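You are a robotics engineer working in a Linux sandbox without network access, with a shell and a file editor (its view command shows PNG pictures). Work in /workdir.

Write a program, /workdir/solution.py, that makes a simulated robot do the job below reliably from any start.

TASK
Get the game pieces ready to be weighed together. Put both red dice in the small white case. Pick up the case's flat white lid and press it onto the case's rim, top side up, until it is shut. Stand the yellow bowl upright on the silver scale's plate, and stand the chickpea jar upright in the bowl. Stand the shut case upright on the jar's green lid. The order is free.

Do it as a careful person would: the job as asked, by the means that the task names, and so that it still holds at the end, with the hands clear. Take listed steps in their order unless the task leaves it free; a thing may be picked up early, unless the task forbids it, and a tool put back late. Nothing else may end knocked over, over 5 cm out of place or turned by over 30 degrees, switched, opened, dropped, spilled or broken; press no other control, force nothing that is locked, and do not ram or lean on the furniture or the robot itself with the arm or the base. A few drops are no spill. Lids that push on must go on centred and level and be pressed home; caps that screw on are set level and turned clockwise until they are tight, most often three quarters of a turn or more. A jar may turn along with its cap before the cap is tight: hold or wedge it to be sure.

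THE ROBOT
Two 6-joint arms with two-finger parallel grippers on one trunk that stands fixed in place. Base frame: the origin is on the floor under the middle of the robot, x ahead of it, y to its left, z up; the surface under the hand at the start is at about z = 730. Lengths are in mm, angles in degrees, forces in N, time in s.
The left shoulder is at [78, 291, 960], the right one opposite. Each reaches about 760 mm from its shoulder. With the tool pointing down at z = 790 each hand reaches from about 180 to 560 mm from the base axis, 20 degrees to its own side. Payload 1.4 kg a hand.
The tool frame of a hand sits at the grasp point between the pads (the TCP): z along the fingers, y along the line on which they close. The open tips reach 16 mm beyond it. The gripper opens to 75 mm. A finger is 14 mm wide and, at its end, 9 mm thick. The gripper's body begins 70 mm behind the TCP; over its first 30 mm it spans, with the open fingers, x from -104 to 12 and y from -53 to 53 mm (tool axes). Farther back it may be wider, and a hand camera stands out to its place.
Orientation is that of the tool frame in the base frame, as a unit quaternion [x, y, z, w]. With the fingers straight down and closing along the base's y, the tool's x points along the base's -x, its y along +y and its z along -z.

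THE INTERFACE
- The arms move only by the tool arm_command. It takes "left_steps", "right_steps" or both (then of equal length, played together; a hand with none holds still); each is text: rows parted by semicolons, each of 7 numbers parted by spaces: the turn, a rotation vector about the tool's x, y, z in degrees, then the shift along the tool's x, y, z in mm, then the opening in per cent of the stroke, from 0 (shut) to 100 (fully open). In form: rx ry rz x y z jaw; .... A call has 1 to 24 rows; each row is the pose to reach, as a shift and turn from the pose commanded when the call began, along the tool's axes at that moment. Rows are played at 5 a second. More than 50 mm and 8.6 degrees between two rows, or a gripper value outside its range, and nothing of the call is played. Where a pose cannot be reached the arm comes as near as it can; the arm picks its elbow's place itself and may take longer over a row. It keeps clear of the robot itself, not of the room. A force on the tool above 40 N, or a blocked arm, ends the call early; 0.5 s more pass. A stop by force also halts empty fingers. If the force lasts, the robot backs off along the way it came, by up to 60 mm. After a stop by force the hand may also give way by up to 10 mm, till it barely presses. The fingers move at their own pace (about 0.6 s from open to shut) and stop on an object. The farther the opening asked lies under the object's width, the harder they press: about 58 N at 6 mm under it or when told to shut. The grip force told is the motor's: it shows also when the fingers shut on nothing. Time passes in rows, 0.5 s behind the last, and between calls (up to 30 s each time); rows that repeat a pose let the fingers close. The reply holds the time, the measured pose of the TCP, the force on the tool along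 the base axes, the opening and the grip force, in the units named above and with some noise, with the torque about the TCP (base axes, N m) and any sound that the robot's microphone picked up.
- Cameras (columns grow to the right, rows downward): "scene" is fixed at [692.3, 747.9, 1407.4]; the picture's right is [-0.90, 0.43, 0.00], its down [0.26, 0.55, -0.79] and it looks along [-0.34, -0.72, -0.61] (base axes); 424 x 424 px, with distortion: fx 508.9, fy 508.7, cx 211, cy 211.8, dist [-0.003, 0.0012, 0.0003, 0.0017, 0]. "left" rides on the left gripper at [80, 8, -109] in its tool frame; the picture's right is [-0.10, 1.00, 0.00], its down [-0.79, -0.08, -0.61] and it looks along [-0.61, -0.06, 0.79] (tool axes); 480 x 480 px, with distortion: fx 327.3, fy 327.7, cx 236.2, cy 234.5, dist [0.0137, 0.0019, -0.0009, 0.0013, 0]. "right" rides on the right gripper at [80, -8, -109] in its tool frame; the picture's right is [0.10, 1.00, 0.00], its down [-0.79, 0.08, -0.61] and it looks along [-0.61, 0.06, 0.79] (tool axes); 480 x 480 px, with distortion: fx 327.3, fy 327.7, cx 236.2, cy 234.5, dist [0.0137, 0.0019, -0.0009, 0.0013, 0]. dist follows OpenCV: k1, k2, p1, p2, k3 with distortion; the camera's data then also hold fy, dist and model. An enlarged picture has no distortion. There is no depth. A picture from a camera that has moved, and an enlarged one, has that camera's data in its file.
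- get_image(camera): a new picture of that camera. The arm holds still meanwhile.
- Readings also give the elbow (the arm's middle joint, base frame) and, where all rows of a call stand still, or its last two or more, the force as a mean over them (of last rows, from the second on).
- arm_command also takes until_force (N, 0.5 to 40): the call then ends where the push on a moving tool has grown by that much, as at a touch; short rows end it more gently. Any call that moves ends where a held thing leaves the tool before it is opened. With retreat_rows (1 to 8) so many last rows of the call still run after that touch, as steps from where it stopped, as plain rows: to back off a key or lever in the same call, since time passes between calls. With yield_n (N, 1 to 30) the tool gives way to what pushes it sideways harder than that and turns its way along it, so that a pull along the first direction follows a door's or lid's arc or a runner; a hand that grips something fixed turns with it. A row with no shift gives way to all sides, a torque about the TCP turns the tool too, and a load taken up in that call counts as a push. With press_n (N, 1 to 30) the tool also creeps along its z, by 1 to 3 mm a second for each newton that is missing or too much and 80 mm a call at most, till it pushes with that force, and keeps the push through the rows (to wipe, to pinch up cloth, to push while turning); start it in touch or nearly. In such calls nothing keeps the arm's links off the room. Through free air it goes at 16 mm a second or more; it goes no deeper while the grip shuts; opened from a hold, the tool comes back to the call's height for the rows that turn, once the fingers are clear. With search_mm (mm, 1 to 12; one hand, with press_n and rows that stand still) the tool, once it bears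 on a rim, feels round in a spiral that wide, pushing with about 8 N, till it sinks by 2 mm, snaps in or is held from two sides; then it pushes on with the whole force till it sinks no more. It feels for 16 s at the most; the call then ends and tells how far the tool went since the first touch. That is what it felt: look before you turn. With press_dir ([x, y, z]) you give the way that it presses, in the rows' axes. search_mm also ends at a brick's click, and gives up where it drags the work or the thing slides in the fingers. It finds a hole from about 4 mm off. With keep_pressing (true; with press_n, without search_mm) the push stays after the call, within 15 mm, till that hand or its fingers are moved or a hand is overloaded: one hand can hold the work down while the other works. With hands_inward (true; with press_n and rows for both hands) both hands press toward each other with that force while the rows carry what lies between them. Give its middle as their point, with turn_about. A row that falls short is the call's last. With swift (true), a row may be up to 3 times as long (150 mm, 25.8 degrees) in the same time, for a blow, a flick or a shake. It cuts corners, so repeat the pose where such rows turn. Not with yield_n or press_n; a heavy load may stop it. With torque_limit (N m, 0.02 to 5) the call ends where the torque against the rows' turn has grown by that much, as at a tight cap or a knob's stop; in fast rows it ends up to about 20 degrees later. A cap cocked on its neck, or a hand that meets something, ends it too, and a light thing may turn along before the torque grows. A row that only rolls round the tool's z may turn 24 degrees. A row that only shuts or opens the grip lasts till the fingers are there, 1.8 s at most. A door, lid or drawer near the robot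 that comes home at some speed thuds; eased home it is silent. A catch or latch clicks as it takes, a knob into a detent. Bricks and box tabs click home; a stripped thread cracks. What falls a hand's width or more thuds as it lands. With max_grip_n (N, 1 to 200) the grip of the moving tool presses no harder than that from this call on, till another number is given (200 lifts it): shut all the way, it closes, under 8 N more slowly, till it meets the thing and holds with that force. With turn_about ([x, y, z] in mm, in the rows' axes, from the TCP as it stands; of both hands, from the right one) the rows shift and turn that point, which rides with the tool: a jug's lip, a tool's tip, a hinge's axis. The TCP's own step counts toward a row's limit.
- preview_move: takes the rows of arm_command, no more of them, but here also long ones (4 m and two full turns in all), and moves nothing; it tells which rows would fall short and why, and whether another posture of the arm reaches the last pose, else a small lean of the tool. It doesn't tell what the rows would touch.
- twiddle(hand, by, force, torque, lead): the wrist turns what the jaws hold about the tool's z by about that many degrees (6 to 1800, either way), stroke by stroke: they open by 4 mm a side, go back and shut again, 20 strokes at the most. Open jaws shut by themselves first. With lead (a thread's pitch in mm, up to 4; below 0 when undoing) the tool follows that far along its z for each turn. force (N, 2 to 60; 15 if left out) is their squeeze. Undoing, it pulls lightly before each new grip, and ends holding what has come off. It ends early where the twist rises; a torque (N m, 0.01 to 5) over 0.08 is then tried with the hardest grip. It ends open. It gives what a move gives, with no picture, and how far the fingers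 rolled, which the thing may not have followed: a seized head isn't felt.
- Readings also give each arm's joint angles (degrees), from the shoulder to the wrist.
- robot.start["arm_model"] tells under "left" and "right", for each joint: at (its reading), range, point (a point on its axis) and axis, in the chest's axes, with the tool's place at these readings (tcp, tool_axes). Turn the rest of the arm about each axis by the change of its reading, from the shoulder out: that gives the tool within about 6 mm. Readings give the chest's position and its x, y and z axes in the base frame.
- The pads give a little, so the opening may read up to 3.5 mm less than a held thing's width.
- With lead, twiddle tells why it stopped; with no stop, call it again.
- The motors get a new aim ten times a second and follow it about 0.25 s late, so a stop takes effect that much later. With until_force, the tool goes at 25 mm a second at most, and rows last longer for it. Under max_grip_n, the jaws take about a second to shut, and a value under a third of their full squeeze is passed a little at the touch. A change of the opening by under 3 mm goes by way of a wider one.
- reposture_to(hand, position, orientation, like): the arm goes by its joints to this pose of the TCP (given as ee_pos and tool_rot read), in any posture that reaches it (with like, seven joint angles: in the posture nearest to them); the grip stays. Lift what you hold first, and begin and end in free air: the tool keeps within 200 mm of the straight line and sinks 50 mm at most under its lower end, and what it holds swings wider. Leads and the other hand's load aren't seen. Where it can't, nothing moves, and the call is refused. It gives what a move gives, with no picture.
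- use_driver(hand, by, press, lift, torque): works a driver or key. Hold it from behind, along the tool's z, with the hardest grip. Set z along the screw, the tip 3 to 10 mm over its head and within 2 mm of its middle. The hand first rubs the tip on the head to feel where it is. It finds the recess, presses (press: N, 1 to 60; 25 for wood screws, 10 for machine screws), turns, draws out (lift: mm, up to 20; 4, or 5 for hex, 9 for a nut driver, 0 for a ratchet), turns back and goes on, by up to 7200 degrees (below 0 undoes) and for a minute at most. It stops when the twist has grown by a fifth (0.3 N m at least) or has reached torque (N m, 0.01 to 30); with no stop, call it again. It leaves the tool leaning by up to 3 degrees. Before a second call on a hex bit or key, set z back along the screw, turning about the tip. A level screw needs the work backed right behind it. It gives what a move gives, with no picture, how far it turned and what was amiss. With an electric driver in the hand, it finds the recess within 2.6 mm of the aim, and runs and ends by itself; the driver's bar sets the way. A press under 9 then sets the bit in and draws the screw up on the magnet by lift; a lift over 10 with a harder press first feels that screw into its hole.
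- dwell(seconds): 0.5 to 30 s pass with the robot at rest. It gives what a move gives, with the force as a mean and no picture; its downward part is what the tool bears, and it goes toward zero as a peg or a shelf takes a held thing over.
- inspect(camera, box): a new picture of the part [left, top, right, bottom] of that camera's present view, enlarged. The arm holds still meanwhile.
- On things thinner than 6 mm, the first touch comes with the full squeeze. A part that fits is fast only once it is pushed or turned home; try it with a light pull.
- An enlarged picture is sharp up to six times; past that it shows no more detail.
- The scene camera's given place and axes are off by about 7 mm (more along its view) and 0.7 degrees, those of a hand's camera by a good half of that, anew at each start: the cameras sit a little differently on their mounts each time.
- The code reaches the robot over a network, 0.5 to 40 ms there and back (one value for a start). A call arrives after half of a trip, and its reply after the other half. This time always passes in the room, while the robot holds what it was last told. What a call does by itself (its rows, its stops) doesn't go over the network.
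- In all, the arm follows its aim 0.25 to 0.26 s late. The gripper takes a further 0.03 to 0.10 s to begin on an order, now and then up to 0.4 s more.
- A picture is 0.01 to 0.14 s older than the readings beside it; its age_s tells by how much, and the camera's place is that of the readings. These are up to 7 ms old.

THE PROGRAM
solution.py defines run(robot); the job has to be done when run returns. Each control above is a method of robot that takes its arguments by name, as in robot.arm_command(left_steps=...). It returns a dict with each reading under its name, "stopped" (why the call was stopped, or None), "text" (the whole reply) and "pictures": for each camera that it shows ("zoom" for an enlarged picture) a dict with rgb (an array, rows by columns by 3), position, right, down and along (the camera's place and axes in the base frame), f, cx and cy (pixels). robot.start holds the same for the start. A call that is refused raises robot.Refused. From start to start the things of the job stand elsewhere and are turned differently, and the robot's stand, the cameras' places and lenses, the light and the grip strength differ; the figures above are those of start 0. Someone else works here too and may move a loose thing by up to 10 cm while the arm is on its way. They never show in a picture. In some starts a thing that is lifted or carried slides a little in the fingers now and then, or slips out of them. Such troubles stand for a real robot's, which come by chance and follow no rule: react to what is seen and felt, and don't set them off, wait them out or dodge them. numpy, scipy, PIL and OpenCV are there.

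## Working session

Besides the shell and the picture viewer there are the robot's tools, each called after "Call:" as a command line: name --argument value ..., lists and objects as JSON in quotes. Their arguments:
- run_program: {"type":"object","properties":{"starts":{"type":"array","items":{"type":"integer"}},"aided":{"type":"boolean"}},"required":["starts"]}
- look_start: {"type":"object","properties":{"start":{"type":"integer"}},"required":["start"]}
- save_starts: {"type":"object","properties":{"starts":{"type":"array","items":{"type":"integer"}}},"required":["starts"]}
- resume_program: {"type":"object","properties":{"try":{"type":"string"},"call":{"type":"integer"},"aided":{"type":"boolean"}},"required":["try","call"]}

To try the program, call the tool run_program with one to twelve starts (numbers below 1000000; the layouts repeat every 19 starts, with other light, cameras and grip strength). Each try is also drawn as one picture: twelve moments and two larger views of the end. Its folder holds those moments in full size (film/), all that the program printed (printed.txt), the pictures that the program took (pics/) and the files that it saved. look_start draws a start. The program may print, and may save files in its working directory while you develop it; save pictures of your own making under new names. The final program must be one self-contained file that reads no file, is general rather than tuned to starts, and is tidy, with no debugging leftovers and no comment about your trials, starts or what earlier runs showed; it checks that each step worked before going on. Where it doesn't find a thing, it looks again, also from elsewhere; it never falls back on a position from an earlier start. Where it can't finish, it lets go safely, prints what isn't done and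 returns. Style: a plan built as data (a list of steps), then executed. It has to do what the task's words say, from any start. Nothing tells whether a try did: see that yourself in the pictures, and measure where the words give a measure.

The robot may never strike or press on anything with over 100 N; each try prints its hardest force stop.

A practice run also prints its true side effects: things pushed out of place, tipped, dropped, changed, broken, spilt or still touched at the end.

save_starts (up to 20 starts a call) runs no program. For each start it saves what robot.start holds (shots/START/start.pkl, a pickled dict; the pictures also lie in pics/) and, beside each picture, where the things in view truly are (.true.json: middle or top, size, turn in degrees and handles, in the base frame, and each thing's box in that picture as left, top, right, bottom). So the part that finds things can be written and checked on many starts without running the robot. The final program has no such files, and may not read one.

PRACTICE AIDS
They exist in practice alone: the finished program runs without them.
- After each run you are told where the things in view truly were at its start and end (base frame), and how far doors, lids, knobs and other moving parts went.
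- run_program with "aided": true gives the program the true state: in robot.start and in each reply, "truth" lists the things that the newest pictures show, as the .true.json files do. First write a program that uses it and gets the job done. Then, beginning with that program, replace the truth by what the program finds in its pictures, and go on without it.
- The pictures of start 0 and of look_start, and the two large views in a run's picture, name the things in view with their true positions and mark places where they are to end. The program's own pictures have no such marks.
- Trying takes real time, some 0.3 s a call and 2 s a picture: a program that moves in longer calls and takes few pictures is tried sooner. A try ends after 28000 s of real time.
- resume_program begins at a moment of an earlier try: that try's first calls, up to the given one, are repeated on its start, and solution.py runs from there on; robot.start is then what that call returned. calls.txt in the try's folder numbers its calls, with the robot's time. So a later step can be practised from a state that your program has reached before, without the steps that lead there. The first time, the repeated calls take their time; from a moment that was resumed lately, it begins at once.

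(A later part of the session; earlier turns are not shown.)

```bash
cd /workdir; cat src/10_geometry.py src/20_shapes.py
```

```text
"""Put two dice in a case, shut it, and stack bowl, jar and case on a kitchen scale.

Lengths are in mm and angles in degrees; a pose is a 4 x 4 matrix in the base frame.
"""
import copy
import itertools
from collections import namedtuple

import cv2
import numpy as np
from scipy.spatial import ConvexHull
from scipy.spatial.transform import Rotation

# ---------------------------------------------------------------- geometry

UP = np.array([0.0, 0.0, 1.0])
SIDES = {"left": 1, "right": -1}
TABLE = 730.0


def pose(rotation=None, place=(0, 0, 0)):
    result = np.eye(4)
    if rotation is not None:
        result[:3, :3] = rotation
    result[:3, 3] = place
    return result


def inverse(frame):
    return pose(frame[:3, :3].T, -frame[:3, :3].T @ frame[:3, 3])


def apply(frame, points):
    return np.asarray(points, float) @ frame[:3, :3].T + frame[:3, 3]


def turn(vector):
    return cv2.Rodrigues(np.radians(np.asarray(vector, float)))[0]


def unturn(rotation):
    return np.degrees(Rotation.from_matrix(rotation).as_rotvec())


def nudged(frame, twist):
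    """The frame shifted by twist[:3] and turned about its origin by twist[3:]."""
    return pose(turn(twist[3:]) @ frame[:3, :3], frame[:3, 3] + twist[:3])


def shifted(frame, shift):
    return pose(frame[:3, :3], frame[:3, 3] + shift)


def twist_between(start, end):
    return np.r_[end[:3, 3] - start[:3, 3], unturn(end[:3, :3] @ start[:3, :3].T)]


def lever(arm):
    """Carries a small twist from a point to another that lies `arm` away."""
    x, y, z = np.radians(arm)
    result = np.eye(6)
    result[:3, 3:] = [[0, z, -y], [-z, 0, x], [y, -x, 0]]
    return result


def both(rotation):
    return np.kron(np.eye(2), rotation)


def upright(place, yaw):
    return pose(turn(UP * yaw), place)


def heading(vector):
    return np.degrees(np.arctan2(vector[1], vector[0]))


def wrapped(angle, period=360):
    return (angle + period / 2) % period - period / 2


def tilt(frame):
    return np.degrees(np.arccos(np.clip(frame[2, 2], -1, 1)))


def norm(vector):
    return float(np.linalg.norm(vector))


def tool_pose(place, azimuth, pitch):
    """Fingers closing level, pointing along `azimuth` and `pitch` below the horizon."""
    return pose(turn(UP * azimuth) @ turn([0, 90 + pitch, 0]), place)


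def ring(a, b, radius, z, x=0.0, y=0.0, steps=7):
    """A level rectangle with half sides a and b and rounded corners."""
    angle = np.radians((np.arange(4)[:, None] * 90 + np.linspace(0, 90, steps)).ravel())
    sx, sy = np.repeat([1, -1, -1, 1], steps), np.repeat([1, 1, -1, -1], steps)
    return np.c_[x + sx * (a - radius) + radius * np.cos(angle),
                 y + sy * (b - radius) + radius * np.sin(angle), np.full(4 * steps, float(z))]


def circle(radius, z, x=0.0, y=0.0, steps=48):
    angle = np.arange(steps) * 2 * np.pi / steps
    return np.c_[x + radius * np.cos(angle), y + radius * np.sin(angle), np.full(steps, float(z))]


def box(xs, ys, zs):
    return np.array([[x, y, z] for x in xs for y in ys for z in zs], float)


def skin(corners, spacing):
    """Points all over a body with eight corners, given in the order of `box`."""
    grid = corners.reshape(2, 2, 2, 3)
    for axis in range(3):
        first, last = np.take(grid, 0, axis), np.take(grid, 1, axis)
        grid = np.linspace(first, last, int(np.abs(last - first).max() // spacing) + 2, axis=axis)
    outside = np.ones(grid.shape[:3], bool)
    outside[1:-1, 1:-1, 1:-1] = False
    return grid[outside]


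def planes_of(*points):
    return np.unique(ConvexHull(np.vstack(points)).equations.round(4), axis=0)


def screened(planes, eye, points, shrink):
    """Which points a convex body, shrunk by some mm, hides from the eye."""
    near = planes[:, :3] @ eye + planes[:, 3] + shrink
    far = points @ planes[:, :3].T + planes[:, 3] + shrink
    with np.errstate(divide="ignore", invalid="ignore"):
        cut = near / (near - far)
    enters = np.where(near > 0, np.where(far < 0, cut, 2), 0).max(1)
    leaves = np.where((near <= 0) & (far > 0), cut, 1).min(1)
    return enters < leaves


# ---------------------------------------------------------------- shapes

# An edge to look for. kind: "solid" is the outline of the points' hull, "face" a loop on an
# upward face, "brow" the near half of such a loop and "line" an open line. sign: 1 where the
# colour is stronger inside, -1 where it is weaker, 0 where it may be either, 2 for a groove.
# contrast: how many times stronger than the faintest edges it is sure to be.
Edge = namedtuple("Edge", "kind points colour sign contrast", defaults=[1])
Shape = namedtuple("Shape", "edges hulls radius height period")

CASE_HEIGHT, LID_HEIGHT, JAR_HEIGHT, BOWL_HEIGHT, SCALE_HEIGHT = 71.0, 9.5, 111.0, 56.0, 18.0
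LID_SEAT = 65.0          # height of a shut lid's lower edge over the case's foot
BOWL_RADIUS, BOWL_FLOOR = 69.4, 7.0
PLATE_MIDDLE = np.array([0.0, 17.5, SCALE_HEIGHT])


def lid_edges(z):
    skirt = np.vstack([ring(27.1, 19.0, 10.4, z), ring(27.6, 19.5, 10.9, z + 1),
                       ring(27.6, 19.5, 10.9, z + 8), ring(27.3, 19.2, 10.4, z + 9.2)])
    return [Edge("solid", skirt, "grey", 0),
            Edge("brow", ring(27.6, 19.35, 10.4, z + LID_HEIGHT), "grey", 1),
            Edge("face", ring(20.35, 14.4, 8.3, z + 9.1), "grey", 2)]


def make_shapes():
    body = np.vstack([ring(22.1, 15.2, 8.2, 0), ring(23.1, 16.2, 9.2, 2), ring(23.1, 16.2, 9.2, 68)])
    collar = np.vstack([ring(24, 17, 9.5, 64.5), ring(24, 17, 9.5, CASE_HEIGHT - 0.3)])
    lid, shut = lid_edges(0), lid_edges(LID_SEAT)
    plate = np.vstack([ring(85, 110, 20, 10.2), ring(85, 110, 20, 17), ring(84.3, 109.4, 19, 18)])
    bowl = np.vstack([circle(r, z, steps=72) for r, z in
                      ((BOWL_RADIUS, BOWL_HEIGHT), (64.5, 40), (59.9, 25), (45, 12), (28, 0))])
    cap = np.vstack([circle(27.5, 92.5), circle(28.6, 96), circle(28.6, 110), circle(28.2, JAR_HEIGHT)])
    glass = np.vstack([circle(30.8, 0), circle(33.8, 4), circle(33.8, 78)])
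    die = np.vstack([box([-1, 1], [-1, 1], [-1, 1]) * (6.0 + 1.8 * axis) for axis in np.eye(3)]) + 8 * UP
    return {
        "case": Shape([Edge("face", ring(22, 15.45, 8.5, CASE_HEIGHT), "grey", -1, 5), Edge("solid", body, "grey", 0)],
                      [planes_of(body), planes_of(collar)], 27, CASE_HEIGHT, 180),
        "lid": Shape(lid, [planes_of(lid[0].points)], 32, LID_HEIGHT, 180),
        "shut case": Shape(shut + [Edge("solid", body, "grey", 0)],
                           [planes_of(body), planes_of(shut[0].points)], 32, LID_SEAT + LID_HEIGHT, 180),
        "scale": Shape([Edge("solid", plate, "grey", 0),
                        Edge("face", ring(30.1, 12.1, 0.5, 18, -0.8, -85.7, 2), "grey", 0),
                        Edge("face", circle(9.3, 20, 55.1, -86, 24), "grey", 0)],
                       [planes_of(plate)], 132, SCALE_HEIGHT, 360),
        "bowl": Shape([Edge("solid", bowl, "yellow", 1)], [planes_of(bowl[::3])], 70, BOWL_HEIGHT, 0),
        "jar": Shape([Edge("solid", cap, "green", 1), Edge("brow", circle(28.2, JAR_HEIGHT), "grey", 1),
                      Edge("solid", glass, "grey", 0)],
                     [planes_of(cap[::2]), planes_of(glass[::2], circle(28, 90, steps=24))], 34, JAR_HEIGHT, 0),
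        "die": Shape([Edge("solid", die, "dark red", 1)], [planes_of(die)], 11, 16, 90),
    }


SHAPES = make_shapes()

# The gripper in tool axes; a finger's y is counted from its pad.
FINGER_INNER = np.array([[-36, 0, -26], [-27, 0, -12], [-17, 0, 3], [-5, 0, 16], [3, 0, 17]], float)
FINGER_OUTER = np.array([[6, 2.2, 17], [6, 4, 6], [6, 7, -11], [6, 11, -23], [6, 17, -38]], float)
FINGER_CUTS = [[[7, 0, 17], [7, 3, 17], [-6, 0, 17], [-6, 3, 17]],
               [[7, 0, -11], [7, 7, -11], [-28, 0, -11], [-28, 6, -11]],
               [[8, 0, -42], [8, 19, -42], [-62, 0, -42], [-62, 15, -42]],
               [[9, 0, -62], [9, 27, -62], [-96, 0, -54], [-96, 17, -54]]]
FINGER = [np.array(lower + upper, float) for lower, upper in zip(FINGER_CUTS, FINGER_CUTS[1:])]
PALM = box([-104, 13], [-56, 56], [-104, -63])
WRIST = box([-80, -10], [-35, 35], [-275, -104])
HAND_CAMERA = np.array([[x, y, z] for end in ([(20, -134), (20, -116)], [(110, -128), (94, -101)])
                        for y in (-22, 22) for x, z in end], float)
FINGER_HULLS = {sign: [planes_of(part * [1, sign, 1]) for part in FINGER] for sign in (-1, 1)}
PALM_HULL, WRIST_HULL, CAMERA_HULL = planes_of(PALM), planes_of(WRIST), planes_of(HAND_CAMERA)
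LINK_HULL = planes_of(box([-38, 38], [-38, 38], [-30, 295]))
# The beam that carries the shoulders, and the parts of a hand that the robot keeps away from it.
BEAM_FRONT, BEAM_END, BEAM_BOTTOM, BEAM_TOP, BEAM_MARGIN = 160.0, 432.0, 790.0, 855.0, 12.0
HAND_OUTLINE = np.vstack([skin(box([-90, 8], [-53, 53], [-107, -45]), 25), skin(WRIST, 40),
                          skin(box([30, 88], [-16, 16], [-130, -110]), 30), box([-8, 8], [-35, 35], [-15, 16])])


def beam_gap(points):
    x, y, z = points.T
    outside = np.c_[x - BEAM_FRONT, np.abs(y) - BEAM_END, np.maximum(z - BEAM_TOP, BEAM_BOTTOM - z)]
    return (np.linalg.norm(np.maximum(outside, 0), axis=1) + np.minimum(outside.max(1), 0)).min()


def open_fingers(opening):
    """The outlines of both fingers as their own camera sees them, dark on a lighter ground."""
    line = np.vstack([FINGER_INNER, FINGER_OUTER]) + [0, opening / 2, 0]
    return Shape([Edge("line", line, "grey", -1), Edge("line", (line * [1, -1, 1])[::-1], "grey", -1)],
                 [], 50, 0, 0)


def hand_skin(opening):
    """Points on a hand, and the gap that each has to keep beyond the fingers' own."""
    fingers = np.vstack([skin(FINGER[0], 9), skin(FINGER[1], 13), skin(FINGER[2], 17)]) + [0, opening / 2, 0]
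    body = np.vstack([skin(PALM, 26), skin(WRIST, 30), skin(HAND_CAMERA, 20)])
    points = np.vstack([fingers, fingers * [1, -1, 1], body])
    return points, np.clip((5 - points[:, 2]) / 8, 0, 10)
```

```bash
cd /workdir; cat src/30_vision.py src/40_chain.py
```

```text
# ---------------------------------------------------------------- edges in pictures

# Points along one edge: on the thing, in the picture, and the outward normal there.
Trace = namedtuple("Trace", "edge points pixels normals")
Screen = namedtuple("Screen", "frame planes shrink")
Fit = namedtuple("Fit", "frame information quality count share")


class Picture:
    def __init__(self, camera, data):
        self.camera, self.rgb, self.size = camera, data["rgb"], data["rgb"].shape[0]
        self.focus = np.array([data["f"], data.get("fy", data["f"])])
        self.centre = np.array([data["cx"], data["cy"]])
        self.lens = np.array(data.get("dist", np.zeros(5)))
        axes = np.column_stack([data["right"], data["down"], data["along"]])
        self.given = pose(Rotation.from_matrix(axes).as_matrix(), data["position"])
        self.cache = {}

    def project(self, points):
        flat = points[..., :2] / np.maximum(points[..., 2:], 5)
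        if self.lens.any():
            k1, k2, p1, p2 = self.lens[:4]
            x, y = flat[..., 0], flat[..., 1]
            r = np.minimum(x * x + y * y, 2)
            gain = 1 + k1 * r + k2 * r * r
            flat = np.stack([x * gain + 2 * p1 * x * y + p2 * (r + 2 * x * x),
                             y * gain + p1 * (r + 2 * y * y) + 2 * p2 * x * y], -1)
        return flat * self.focus + self.centre

    def rays(self, pixels):
        flat = (np.asarray(pixels, float) - self.centre) / self.focus
        return np.concatenate([flat, np.ones_like(flat[..., :1])], -1)

    def channel(self, colour, blur=0.8):
        if (colour, blur) not in self.cache:
            r, g, b = cv2.split(cv2.GaussianBlur(self.rgb.astype(np.float32), (0, 0), blur))
            total = r + g + b + 40
            if colour == "grey":
                image = np.sqrt(total / 100)
            elif colour == "dark red":
                image = self.channel("red", blur) - 0.3 * self.channel("grey", blur)
            else:
                excess = {"red": r - np.maximum(g, b), "yellow": np.minimum(r, g) - b,
                          "green": g - (r + b) / 2}[colour]
                image = 2 * excess / total
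            self.cache[colour, blur] = image
        return self.cache[colour, blur]

    def slopes(self, colour, contrast, blur):
        """The colour's gradient, softly limited to length one, as two flat arrays."""
        if (colour, contrast, blur) not in self.cache:
            image = self.channel(colour, blur)
            x, y = (cv2.Sobel(image, cv2.CV_32F, a, 1 - a) * (blur / 4) for a in (1, 0))
            size = np.hypot(x, y) + contrast * (0.025 if colour == "grey" else 0.06)
            x, y = x / size, y / size
            for part in (x, y):
                part[[0, -1]] = part[:, [0, -1]] = 0
            self.cache[colour, contrast, blur] = x.ravel(), y.ravel()
        return self.cache[colour, contrast, blur]

    def agreement(self, trace, pixels, blur):
        """How well the gradient at these pixels suits the trace's edge, from -1 to 1."""
        x, y = self.slopes(trace.edge.colour, trace.edge.contrast, blur)
        whole = np.clip(np.rint(pixels).astype(np.int32), 0, self.size - 1)
        at = whole[..., 1] * self.size + whole[..., 0]
        x, y, (nx, ny) = x[at], y[at], trace.normals.T.astype(np.float32)
        across = x * nx + y * ny
        across = -trace.edge.sign * across if abs(trace.edge.sign) == 1 else np.abs(across)
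        return across - np.abs(x * ny - y * nx)

    def offsets(self, trace, reach, blur):
        """How far along each normal the nearest clear edge lies, and its weight."""
        span = int(np.ceil(reach)) + 1
        steps = np.arange(-span - 3, span + 4, dtype=float)
        along = trace.normals[:, ::-1] * [1, -1]
        grid = trace.pixels[:, None] + steps[:, None] * trace.normals[:, None]
        image, value = self.channel(trace.edge.colour, blur), 0
        for side in (-1.5, 0, 1.5):
            where = (grid + side * along[:, None]).astype(np.float32)
            value = value + cv2.remap(image, where, None, cv2.INTER_LINEAR,
                                      borderMode=cv2.BORDER_REPLICATE) / 3
        if trace.edge.sign == 2:
            step = (value[:, :-6] + value[:, 6:]) / 2 - value[:, 3:-3]
        else:
            step = value[:, 2:-4] - value[:, 4:-2]
            step = step * trace.edge.sign if trace.edge.sign else np.abs(step)
        step = step / trace.edge.contrast
        steps, middle = steps[4:-4], step[:, 1:-1]
        peak = (middle >= step[:, :-2]) & (middle > step[:, 2:]) & (middle > 0.011)
        merit = np.where(peak, np.sqrt(np.abs(middle)) * np.exp(-0.8 * (steps / reach) ** 2), 0)
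        rows, best = np.arange(len(merit)), merit.argmax(1)
        before, top, after = (step[rows, best + k] for k in range(3))
        found = merit.max(1) > 0
        fine = np.where(found, 0.5 * (before - after) / np.minimum(before - 2 * top + after, -1e-9), 0)
        return steps[best] + fine, np.where(found, np.abs(top) / (np.abs(top) + 0.03), 0)


def traces_of(picture, shape, frame, screens=(), count=90, border=4):
    """The visible edges of a shape at a pose in the camera's axes, and their share of all."""
    eye, traces, total = inverse(frame)[:3, 3], [], 0
    screens = [(inverse(s.frame)[:3, 3], inverse(s.frame) @ frame, s) for s in screens]
    for edge in shape.edges:
        corners = edge.points
        seen = apply(frame, corners)
        level = edge.kind in ("face", "brow")
        if seen[:, 2].min() < 15 or level and eye[2] - corners[0, 2] < 0.15 * norm(eye - corners[0]):
            continue
        flat = picture.project(seen)
        a = cv2.convexHull(flat.astype(np.float32), returnPoints=False).ravel() \
            if edge.kind == "solid" else np.arange(len(corners))
        b = np.roll(a, -1)
        outward = np.sign((flat[a, 0] * flat[b, 1] - flat[b, 0] * flat[a, 1]).sum())
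        if edge.kind == "line":
            a, b = a[:-1], b[:-1]
        run = flat[b] - flat[a]
        length = np.hypot(*run.T) + 1e-9
        ends = np.r_[0, np.cumsum(length)]
        number = int(np.clip(ends[-1] / 2.5, 8, count))
        spots = (np.arange(number) + 0.5) * ends[-1] / number
        piece = np.searchsorted(ends, spots) - 1
        part = ((spots - ends[piece]) / length[piece])[:, None]
        a, b = a[piece], b[piece]
        points = corners[a] * (1 - part) + corners[b] * part
        pixels = picture.project(apply(frame, points))
        normals = outward * run[piece][:, ::-1] * [1, -1] / length[piece][:, None]
        keep = np.ones(number, bool)
        if edge.kind == "brow":
            side = (corners[b] - corners[a])[:, [1, 0]] * [1, -1]
            keep = (side * (eye - points)[:, :2]).sum(1) > 0.2 * norm(eye) * np.hypot(*side.T)
        elif edge.kind == "solid" and len(shape.hulls) > 1:
            beyond = points + 0.5 * (points - eye) * (edge.colour == "grey")
            for planes in shape.hulls:
                keep &= ~screened(planes, eye, beyond, 0.4)
        total += keep.sum()
        keep &= ((pixels > border) & (pixels < picture.size - 1 - border)).all(1)
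        for screen_eye, into, screen in screens:
            if keep.any():
                keep &= ~screened(screen.planes, screen_eye, apply(into, points), screen.shrink)
        if keep.any():
            traces.append(Trace(edge, points[keep], pixels[keep], normals[keep]))
    return traces, sum(len(t.points) for t in traces) / max(total, 1)


def shift_scores(picture, traces, shifts, blur):
    """The traces' mean agreement with the picture at each of some shifts."""
    traces = [t for t in traces if t.edge.sign != 2] or traces
    total = sum(picture.agreement(t, t.pixels + shifts[:, None], blur).sum(1) for t in traces)
    return total / sum(len(t.points) for t in traces)


def best_shift(picture, shape, frame, spread, screens):
    """Slides the outline over the part of the picture that `spread` allows; gives a twist."""
    middle = apply(frame, UP * shape.height / 2)
    depth, zoom = middle[2], picture.focus[0] / middle[2]
    moves = zoom * np.array([[1, 0, -middle[0] / depth], [0, 1, -middle[1] / depth]])
    moves = moves @ lever(middle - frame[:3, 3])[:3]
    window = moves @ spread @ moves.T + np.eye(2) * 0.5
    reach = np.minimum(3.5 * np.sqrt(np.diag(window)), 170)
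    rest = spread - spread @ moves.T @ np.linalg.solve(window, moves @ spread)
    size = max(shape.radius, shape.height / 2) * zoom
    warp = size * np.sqrt(rest[2, 2] / depth ** 2 + np.radians(1) ** 2 * np.trace(rest[3:, 3:]) / 2)
    blur = min((1.0, 1.6, 2.5, 4.0), key=lambda b: abs(b - max(0.6 * warp, reach.max() / 40)))
    traces = traces_of(picture, shape, frame, screens, 36, -reach.max() / 2)[0]
    if reach.max() < 3.5 or not traces:
        return np.zeros(6), reach.max()
    axes = [np.arange(-(r // blur), r // blur + 1) * blur for r in reach]
    shifts = np.stack(np.meshgrid(*axes), -1).reshape(-1, 2)
    strain = (shifts @ np.linalg.inv(window) * shifts).sum(1)
    shifts, strain = shifts[strain < 14], strain[strain < 14]
    shift = shifts[np.argmax(shift_scores(picture, traces, shifts, blur) - 0.008 * strain)]
    return spread @ moves.T @ np.linalg.solve(window, shift), min(max(2 * warp, 1.5 * blur), 18)


def fit_shape(picture, shape, frame, spread, screens=()):
    """Fits a shape to the picture's edges, from a pose in camera axes with covariance `spread`."""
    twist, reach = best_shift(picture, shape, frame, spread, screens)
    prior = np.linalg.inv(spread + np.eye(6) * 1e-4)
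    zoom = picture.focus[0] / frame[2, 3]
    noise, finest = np.hypot(0.4, 0.2 * zoom), max(2.0, 0.8 * zoom)
    stages = [r for r in (18, 12, 8, 8, 5.5, 5.5, 4, 3) if finest < r <= max(reach * 1.3, 4)]
    for reach in stages + [finest] * 3:
        current = nudged(frame, twist)
        traces, share = traces_of(picture, shape, current, screens)
        if not traces:
            return None
        measured = [picture.offsets(t, reach, 0.8 if reach < 7 else 1.6) for t in traces]
        offset, weight = (np.concatenate(column) for column in zip(*measured))
        seen = apply(current, np.vstack([t.points for t in traces]))
        normal = np.vstack([t.normals for t in traces]) * picture.focus / seen[:, 2:]
        slope = np.c_[normal, -(normal * seen[:, :2]).sum(1) / seen[:, 2]]
        rows = np.c_[slope, np.radians(np.cross(seen - current[:3, 3], slope))]
        step = np.zeros(6)
        for _ in range(4):
            miss = offset - rows @ step
            trust = weight / (1 + (miss / (0.45 * reach)) ** 2) ** 2 / (3 * noise ** 2 + 0.1 * reach ** 2)
            information = rows.T @ (rows * trust[:, None])
            step = np.linalg.solve(information + prior, rows.T @ (trust * offset) - prior @ twist)
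        twist = twist + step
    straight = np.concatenate([
        picture.agreement(t, t.pixels + t.normals * (o - 1.5 * (t.edge.sign == 2))[:, None], 1.0) > 0.03
        for t, (o, _) in zip(traces, measured)])
    good = (weight > 0) & straight & (np.abs(miss) < 0.55 * finest)
    free = np.linalg.solve(information + 1e-3 * prior, rows.T @ (trust * miss))
    return Fit(nudged(frame, twist + free), information, good.mean(), int(good.sum()), share)


def ground(picture, camera, pixel, height):
    """Where a pixel's ray meets a level, if that is anywhere near the robot's reach."""
    ray = camera[:3, :3] @ picture.rays(pixel)
    if ray[2] > -0.15:
        return None
    place = camera[:3, 3] + ray * (height - camera[2, 3]) / ray[2]
    return place if 0 < place[0] < 1050 and abs(place[1]) < 850 else None


def red_spots(picture, camera, height):
    """The places of red patches of a die's size on a level surface, the reddest first."""
    redness, found = picture.channel("red"), []
    count, labels, stats, middles = cv2.connectedComponentsWithStats(
        cv2.morphologyEx((redness > 0.2).astype(np.uint8), cv2.MORPH_CLOSE, np.ones((3, 3), np.uint8)))
    for label in range(1, count):
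        place = ground(picture, camera, middles[label], height + 8)
        if place is not None:
            side = 16 * picture.focus[0] / apply(inverse(camera), place)[2]
            peak = redness[labels == label].max()
            if 0.2 < stats[label, cv2.CC_STAT_AREA] / side ** 2 < 3 and peak > 0.3:
                found.append((peak, upright(place - 8 * UP, 0)))
    return [frame for _, frame in sorted(found, key=lambda f: -f[0])[:5]]


def candidates(picture, shape, camera, height, screens):
    """The likeliest upright poses of a shape on a level surface, anywhere in a picture."""
    view, found, cell = inverse(camera), [], 60
    for u in range(cell // 2, picture.size + cell // 2, cell):
        for v in range(cell // 2, picture.size + cell // 2, cell):
            middle = ground(picture, camera, [u, v], height + shape.height / 2)
            if middle is None:
                continue
            size = shape.radius * picture.focus[0] / apply(view, middle)[2]
            blur = 1.0 if size < 20 else 1.6 if size < 35 else 2.5 if size < 60 else 4.0
            span = np.arange(-cell / 2, cell / 2, max(blur, 1.5))
            shifts = np.stack(np.meshgrid(span, span), -1).reshape(-1, 2)
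            best = (0.0, None, 0)
            for yaw in np.arange(0, shape.period or 1, 15):
                frame = view @ upright(middle - UP * shape.height / 2, yaw)
                traces = traces_of(picture, shape, frame, (), 28, -cell)[0]
                if traces:
                    scores = shift_scores(picture, traces, shifts, blur)
                    best = max(best, (scores.max(), shifts[scores.argmax()], yaw), key=lambda b: b[0])
            middle = None if best[1] is None else ground(picture, camera, best[1] + [u, v], height + shape.height / 2)
            if middle is not None:
                found.append((best[0], upright(middle - UP * shape.height / 2, best[2])))
    fits, loose = [], both(view[:3, :3]) @ np.diag([6, 6, 4, 1, 1, 7])
    for _, frame in sorted(found, key=lambda f: -f[0])[:14]:
        fit = fit_shape(picture, shape, view @ frame, loose @ loose.T, screens)
        if fit and fit.quality > 0.4 and traces_of(picture, shape, view @ frame, screens)[1] > 0.4:
            fits.append((fit.quality, frame))
    result = []
    for _, frame in sorted(fits, key=lambda f: -f[0]):
        if all(norm(twist_between(frame, other)) > 15 for other in result):
            result.append(frame)
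    return result[:3]
# ---------------------------------------------------------------- kinematics

MOVING = [0, 1, 3, 4, 5, 6]
SPRINGS = np.array([80, 80, 80, 10, 10, 10])          # N m per radian


def angle_about(axis, start, end):
    across = (axis[0] * (start[1] * end[2] - start[2] * end[1]) + axis[1] * (start[2] * end[0] - start[0] * end[2])
              + axis[2] * (start[0] * end[1] - start[1] * end[0]))
    return np.degrees(np.arctan2(across, start @ end - (start @ axis) * (end @ axis)))


class Chain:
    """An arm's joints: a turntable, three parallel hinges, a side swing and a roll."""

    def __init__(self, start, side):
        model, chest = start["arm_model"][side], np.array(start["chest position"])
        self.home, self.range = np.array(model["at"])[MOVING], np.array(model["range"])[MOVING]
        self.points, axes = np.array(model["point"])[MOVING] + chest, np.array(model["axis"])[MOVING]
        self.axes = axes / np.linalg.norm(axes, axis=1)[:, None]
        self.tool = pose(Rotation.from_matrix(np.array(model["tool_axes"]).T).as_matrix(), model["tcp"] + chest)
        self.wrist = self.points[5] + self.axes[5] * ((self.points[4] - self.points[5]) @ self.axes[5])

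    def forward(self, joints):
        """The tool's pose, and each joint's axis and a point on it."""
        rotation, shift, axes, points = np.eye(3), np.zeros(3), [], []
        for axis, point, angle in zip(self.axes, self.points, joints - self.home):
            axes.append(rotation @ axis)
            points.append(rotation @ point + shift)
            rotation = rotation @ turn(axis * angle)
            shift = points[-1] - rotation @ point
        return pose(rotation, shift) @ self.tool, np.array(axes), np.array(points)

    def pose(self, joints):
        return self.forward(joints)[0]

    def jacobian(self, joints):
        tool, axes, points = self.forward(joints)
        return np.vstack([np.radians(np.cross(axes, tool[:3, 3] - points)).T, axes.T])

    def solve(self, tool, stretch=False):
        """The joints for a pose of the tool; where the arm is too short, None or its full stretch."""
        axes, points, motion = self.axes, self.points, tool @ inverse(self.tool)
        wrist = apply(motion, self.wrist)
        base = angle_about(axes[0], self.wrist - points[0], wrist - points[0])
        back = turn(-base * axes[0])
        wrist, rotation = points[0] + back @ (wrist - points[0]), back @ motion[:3, :3]
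        pointing, ahead = rotation @ axes[5], np.cross(axes[1], axes[4])
        ahead = ahead * np.sign(ahead @ axes[5])
        sideways = np.clip(pointing @ axes[1], -1, 1)
        swung = ahead * np.sqrt(1 - sideways ** 2) + axes[1] * sideways
        swing, pitch = angle_about(axes[4], axes[5], swung), angle_about(axes[1], ahead, pointing)
        rest = (turn(pitch * axes[1]) @ turn(swing * axes[4])).T @ rotation
        roll = angle_about(axes[5], axes[4], rest @ axes[4])
        reach = wrist - turn(pitch * axes[1]) @ (self.wrist - points[3]) - points[1]
        upper, lower = points[2] - points[1], points[3] - points[2]
        cosine = (reach @ reach - upper @ upper - lower @ lower) / (2 * norm(upper) * norm(lower))
        if abs(cosine) > 1 and not stretch:
            return None
        bent = angle_about(axes[1], upper, lower)
        elbow = np.sign(bent) * np.degrees(np.arccos(np.clip(cosine, -1, 1))) - bent
        shoulder = angle_about(axes[1], upper + turn(elbow * axes[1]) @ lower, reach)
        joints = self.home + [base, shoulder, elbow, pitch - shoulder - elbow, swing, roll]
        middle = self.range.mean(1)
        return middle + (joints - middle + 180) % 360 - 180

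    def room(self, joints):
        """Degrees left to the nearest end of a joint's range."""
        if joints is None:
            return -np.inf
        return min((joints - self.range[:, 0]).min(), (self.range[:, 1] - joints).min())

    def give(self, joints, force):
        """How far the joints' aims have to lead for the tool to push with a force."""
        return np.degrees(np.degrees(self.jacobian(joints)[:3].T) @ force / 1000 / SPRINGS)

    def torques(self, joints, payload):
        """Gravity's torque on each joint in N m, from rough masses."""
        tool, axes, points = self.forward(joints)
        masses = [(2, points[2], 1.3), (3, points[3], 1.0), (5, points[5], 0.5),
                  (6, apply(tool, [-45, 0, -85]), 0.6), (6, tool[:3, 3], payload)]
        result = np.zeros(6)
        for carriers, place, mass in masses:
            arms = place - points[:carriers]
            result[:carriers] += 0.0098 * mass * (arms[:, 0] * axes[:carriers, 1] - arms[:, 1] * axes[:carriers, 0])
        return result
```

```bash
cd /workdir; cat src/50_belief.py
```

```text
# ---------------------------------------------------------------- what is known, and how well

SCENE_DOUBT = [4.5, 4.5, 9, 0.5, 0.5, 0.5]          # both in the camera's axes
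MOUNT_DOUBT = [2.5, 2.5, 5.5, 0.3, 0.3, 0.3]
BASE_DOUBT = [3.5, 3.5, 3.5, 0.3, 0.6, 0.1]
JOINT_DOUBT = [0.6, 0.8, 0.8, 2.5, 1.7, 2.4]
SAG_DOUBT = [0.001, 0.07, 0.1, 0.4, 0.4, 0.4]
PLAY_DOUBT = np.array([0.3, 0.3, 0.3, 0.5, 0.5, 0.5])
TABLE_MIDDLE = np.array([400, 240, TABLE + 60])
PLAUSIBLE, CERTAIN = 0.5, 0.62          # shares of a shape's edge points that a picture must bear out
STANDING = np.array([1, 1, 0.01, 0.01, 0.01, 1])


class Thing:
    """A thing's pose is in the base frame, or in the tool frame of the hand that holds it."""

    def __init__(self, kind):
        self.kind, self.frame, self.holder = kind, None, None
        self.last, self.plausible = None, PLAUSIBLE

    @property
    def shape(self):
        return SHAPES[self.kind]


class Belief:
    """A Kalman filter over the cameras' mounts, the joints' reading errors and the things' poses."""

    def __init__(self, start, things):
        self.things = {name: Thing(kind) for name, kind in things.items()}
        self.chains = {side: Chain(start, side) for side in SIDES}
        doubts = {"scene": SCENE_DOUBT, **{name: np.zeros(6) for name in things}}
        for side in SIDES:
            doubts.update({(side, "mount"): MOUNT_DOUBT, (side, "base"): BASE_DOUBT, (side, "offset"): JOINT_DOUBT,
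                           (side, "sag"): SAG_DOUBT, (side, "play"): PLAY_DOUBT})
        self.slots = {key: slice(6 * i, 6 * i + 6) for i, key in enumerate(doubts)}
        self.state = np.zeros(6 * len(doubts))
        self.spread = np.diag(np.concatenate(list(doubts.values())) ** 2.0)
        self.footings = {side: self.footing(side) for side in SIDES}
        self.joints, self.readings, self.openings = {}, {}, {}
        self.payloads = dict.fromkeys(SIDES, 0.0)
        self.read(start)
        self.scene = Picture("scene", start["pictures"]["scene"]).given
        self.mounts = {side: inverse(self.readings[side]) @ Picture(side, start["pictures"][side]).given
                       for side in SIDES}
        for side, mount in self.mounts.items():
            slot, axes = self.slots[side, "mount"], both(mount[:3, :3])
            self.spread[slot, slot] = axes @ self.spread[slot, slot] @ axes.T

    def read(self, reply):
        """Takes in a reply's readings; the joints' play is partly forgotten as they move."""
        for side, chain in self.chains.items():
            joints = np.array(reply[side + "_joint angles"])[MOVING]
            reading = pose(Rotation.from_quat(reply[side + "_tool_rot"]).as_matrix(), reply[side + "_ee_pos"])
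            if side in self.joints:
                if np.abs(twist_between(reading, self.readings[side])).max() < 0.25:
                    joints, reading = self.joints[side], self.readings[side]
                moved = np.abs(joints - self.joints[side])
                kept = np.exp(-(moved + 0.3 * moved.max()) / 25)
                slot = self.slots[side, "play"]
                self.state[slot] *= kept
                self.spread[slot] *= kept[:, None]
                self.spread[:, slot] *= kept
                self.spread[slot, slot] += np.diag(PLAY_DOUBT ** 2 * (1 - kept ** 2))
            self.joints[side], self.readings[side] = joints, reading
            self.openings[side] = reply[side + "_gripper_width"]

    def part(self, key):
        return self.state[self.slots[key]]

    def picker(self, key):
        result = np.zeros((6, len(self.state)))
        result[:, self.slots[key]] = np.eye(6)
        return result

    def joint_errors(self, side, joints):
        """The matrix that gives the true joint angles less the read ones from the state."""
        load = self.chains[side].torques(joints, self.payloads[side])
        return (self.picker((side, "offset")) + self.picker((side, "play"))
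                + load[:, None] * self.picker((side, "sag")))

    def footing(self, side):
        """The twist of a whole arm per unit of the state.

        The readings are taken to be about right in the middle of the table, whatever the joints' offsets.
        """
        chain = self.chains[side]
        slope = chain.jacobian(chain.solve(tool_pose(TABLE_MIDDLE * [1, SIDES[side], 1], 0, 90)))
        slope[3:] = 0
        return self.picker((side, "base")) - slope @ self.picker((side, "offset"))

    def hand_at(self, side, reading, joints):
        """The true pose of a tool at some reading, and its twist per unit of the state."""
        chain, errors = self.chains[side], self.joint_errors(side, joints)
        true = joints + errors @ self.state
        frame = nudged(reading, twist_between(chain.pose(joints), chain.pose(true)))
        slope = lever(frame[:3, 3] - TABLE_MIDDLE * [1, SIDES[side], 1]) @ self.footings[side]
        return nudged(frame, slope @ self.state), slope + chain.jacobian(true) @ errors

    def hand(self, side):
        return self.hand_at(side, self.readings[side], self.joints[side])

    def reading_for(self, side, frame):
        """What the motors read when the tool is truly at this pose."""
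        reading = frame
        for _ in range(3):
            joints = self.chains[side].solve(reading, stretch=True)
            reading = nudged(reading, twist_between(self.hand_at(side, reading, joints)[0], frame))
        return reading

    def riding(self, side, local, key):
        hand, slope = self.hand(side)
        frame = hand @ nudged(local, self.part(key))
        return frame, lever(frame[:3, 3] - hand[:3, 3]) @ slope + both(hand[:3, :3]) @ self.picker(key)

    def camera(self, camera):
        if camera in SIDES:
            return self.riding(camera, self.mounts[camera], (camera, "mount"))
        frame = self.scene @ nudged(np.eye(4), self.part("scene"))
        return frame, both(self.scene[:3, :3]) @ self.picker("scene")

    def target(self, name):
        if name in SIDES:
            return self.hand(name)
        thing = self.things[name]
        if thing.holder:
            return self.riding(thing.holder, thing.frame, name)
        return nudged(thing.frame, self.part(name)), self.picker(name)

    def pose(self, name):
        return self.target(name)[0]

    def relation(self, origin, target):
        """One located frame in the axes of another, with its twist per unit of the state."""
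        (base, base_slope), (frame, slope) = origin, target
        slope = both(base[:3, :3].T) @ (slope - lever(frame[:3, 3] - base[:3, 3]) @ base_slope)
        return inverse(base) @ frame, slope

    def put(self, name, frame, doubt, holder=None):
        """Starts afresh with a thing at a pose in the base frame."""
        thing, slot = self.things[name], self.slots[name]
        thing.holder, thing.frame = holder, inverse(self.pose(holder)) @ frame if holder else frame
        self.state[slot] = self.spread[slot] = self.spread[:, slot] = 0
        self.spread[slot, slot] = np.diag(np.square(doubt))

    def loosen(self, name, doubt):
        slot = self.slots[name]
        self.spread[slot, slot] += np.diag(np.square(doubt))

    def correct(self, relation, measured, information):
        """Takes in a measured pose; `relation` gives the expected one for the present state."""
        prior = self.state.copy()
        for _ in range(3):
            expected, slope = relation()
            gain = self.spread @ slope.T @ np.linalg.solve(
                np.eye(6) + information @ slope @ self.spread @ slope.T, information)
            self.state = prior + gain @ (twist_between(expected, measured) + slope @ (self.state - prior))
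        self.spread -= gain @ slope @ self.spread
        self.spread = (self.spread + self.spread.T) / 2

    def touch(self, side, height):
        """Takes in that a hand's lowest fingertip rests on a level surface."""
        tips = np.vstack([(FINGER[0] + [0, self.openings[side] / 2, 0]) * [1, sign, 1] for sign in (-1, 1)])
        tip = pose(None, tips[apply(self.pose(side), tips)[:, 2].argmin()])

        def relation():
            hand, slope = self.hand(side)
            return hand @ tip, lever(hand[:3, :3] @ tip[:3, 3]) @ slope

        measured = relation()[0]
        debug("   touch", round(measured[2, 3] - height, 1))
        measured[2, 3] = height
        self.correct(relation, measured, np.diag([0, 0, 1 / 1.5 ** 2, 0, 0, 0]))

    def screens(self, camera, name):
        """Everything that may stand between a camera and the named thing, in camera axes."""
        view, result = inverse(self.camera(camera)[0]), []
        for other, thing in self.things.items():
            if other != name and thing.frame is not None:
                frame = view @ self.pose(other)
                if frame[2, 3] > -thing.shape.radius and not (other == "bowl" and self.in_bowl(name)):
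                    result += [Screen(frame, planes, 1.0 if other == "scale" else -0.7) for planes in thing.shape.hulls]
        for side, chain in self.chains.items():
            hand, own = view @ self.pose(side), side == camera
            held = name in self.things and self.things[name].holder == side
            if name != side:
                result += [Screen(hand @ pose(None, [0, sign * self.openings[side] / 2, 0]), planes,
                                  -1.0 if own or held else -4)
                           for sign, hulls in FINGER_HULLS.items() for planes in hulls]
            result.append(Screen(hand, PALM_HULL, -1 if own else -8))
            if not own:
                result += [Screen(hand, WRIST_HULL, -8), Screen(hand, CAMERA_HULL, -5)]
                _, axes, points = chain.forward(self.joints[side])
                for start, end in (points[1:3], points[2:4]):
                    along = (end - start) / norm(end - start)
                    link = pose(np.column_stack([np.cross(axes[1], along), axes[1], along]), start)
                    result.append(Screen(view @ link, LINK_HULL, -5))
        return result

    def in_bowl(self, name):
        if name not in self.known():
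            return False
        place = (self.pose(name) - self.pose("bowl"))[:3, 3]
        return norm(place[:2]) < BOWL_RADIUS and 0 < place[2] < BOWL_HEIGHT

    def expectation(self, camera, name):
        """A thing's shape and pose as a camera should see it, its slope, and what may hide it."""
        shape = open_fingers(self.openings[name]) if name in SIDES else self.things[name].shape
        return shape, *self.relation(self.camera(camera), self.target(name)), self.screens(camera, name)

    def share(self, picture, name):
        """How much of a thing's outline a camera should have in view."""
        shape, frame, _, screens = self.expectation(picture.camera, name)
        return traces_of(picture, shape, frame, screens, 30)[1]

    def spot(self, name, camera, frame, doubt):
        """Starts afresh with a thing that a camera shows on the ray toward this pose."""
        self.put(name, frame, [150, 150, *doubt[2:]])
        seen = inverse(self.camera(camera)[0]) @ frame
        ray, information = seen[:3, 3] / norm(seen[:3, 3]), np.zeros((6, 6))
        information[:3, :3] = (np.eye(3) - np.outer(ray, ray)) / doubt[0] ** 2
        self.correct(lambda: self.relation(self.camera(camera), self.target(name)), seen, information)

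    def sight(self, picture, name, least=PLAUSIBLE):
        """Looks for a thing, or a hand's fingers, where it is expected, and learns from the fit.

        Gives the fit's quality if it is there, 0 if it is not, None if too little of it is in view.
        """
        shape, frame, slope, screens = self.expectation(picture.camera, name)
        traces, share = traces_of(picture, shape, frame, screens, 30)
        if share < 0.25 or shape.radius * picture.focus[0] / norm(frame[:3, 3]) < 7:
            return None
        per_mm = np.r_[1e-4 + 0.5 / picture.focus, 0.004 + 4 / shape.radius ** 2]
        floor = np.r_[[0.1, 0.1, 0.4] + norm(frame[:3, 3]) * per_mm, np.full(3, 0.25 + 12 / shape.radius)]
        aim = both(Rotation.align_vectors([frame[:3, 3] / norm(frame[:3, 3])], [UP])[0].as_matrix())
        floor = aim @ np.diag(floor ** 2) @ aim.T
        spread = slope @ self.spread @ slope.T
        fits = [fit_shape(picture, shape, shifted(frame, UP * depth), spread + floor, screens)
                for depth in ((0, -6, 6, -12, 12) if name in SIDES else (0,))]
        fit = max(filter(None, fits), key=lambda fit: fit.quality, default=None)
        debug.last = fit, share, -1
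        if fit is None or fit.count < 12 or fit.quality * min(1, fit.share / (0.7 * share)) < least:
            return 0.0 if share > 0.5 else None
        information = np.linalg.solve(np.eye(6) + fit.information @ floor, fit.information)
        miss = twist_between(frame, fit.frame)
        strain = miss @ np.linalg.solve(np.eye(6) + information @ spread, information) @ miss
        debug.last = fit, share, strain
        if strain > 45:
            return 0.0
        self.correct(lambda: self.relation(self.camera(picture.camera), self.target(name)), fit.frame, information)
        return fit.quality

    def snapshot(self):
        return copy.deepcopy((self.state, self.spread, self.joints, self.readings,
                              [(thing.frame, thing.holder) for thing in self.things.values()]))

    def restore(self, snapshot):
        self.state, self.spread, self.joints, self.readings, places = copy.deepcopy(snapshot)
        for thing, place in zip(self.things.values(), places):
            thing.frame, thing.holder = place

    def suppose(self, side, frame):
        """Sets an arm as if it stood at a pose, to judge the view from there."""
        self.readings[side] = self.reading_for(side, frame)
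        self.joints[side] = self.chains[side].solve(self.readings[side], stretch=True)

    def known(self):
        return [name for name, thing in self.things.items() if thing.frame is not None]

    def forget(self, name):
        thing = self.things[name]
        thing.last = None if thing.holder or thing.frame is None else self.pose(name)
        thing.frame = thing.holder = None
```

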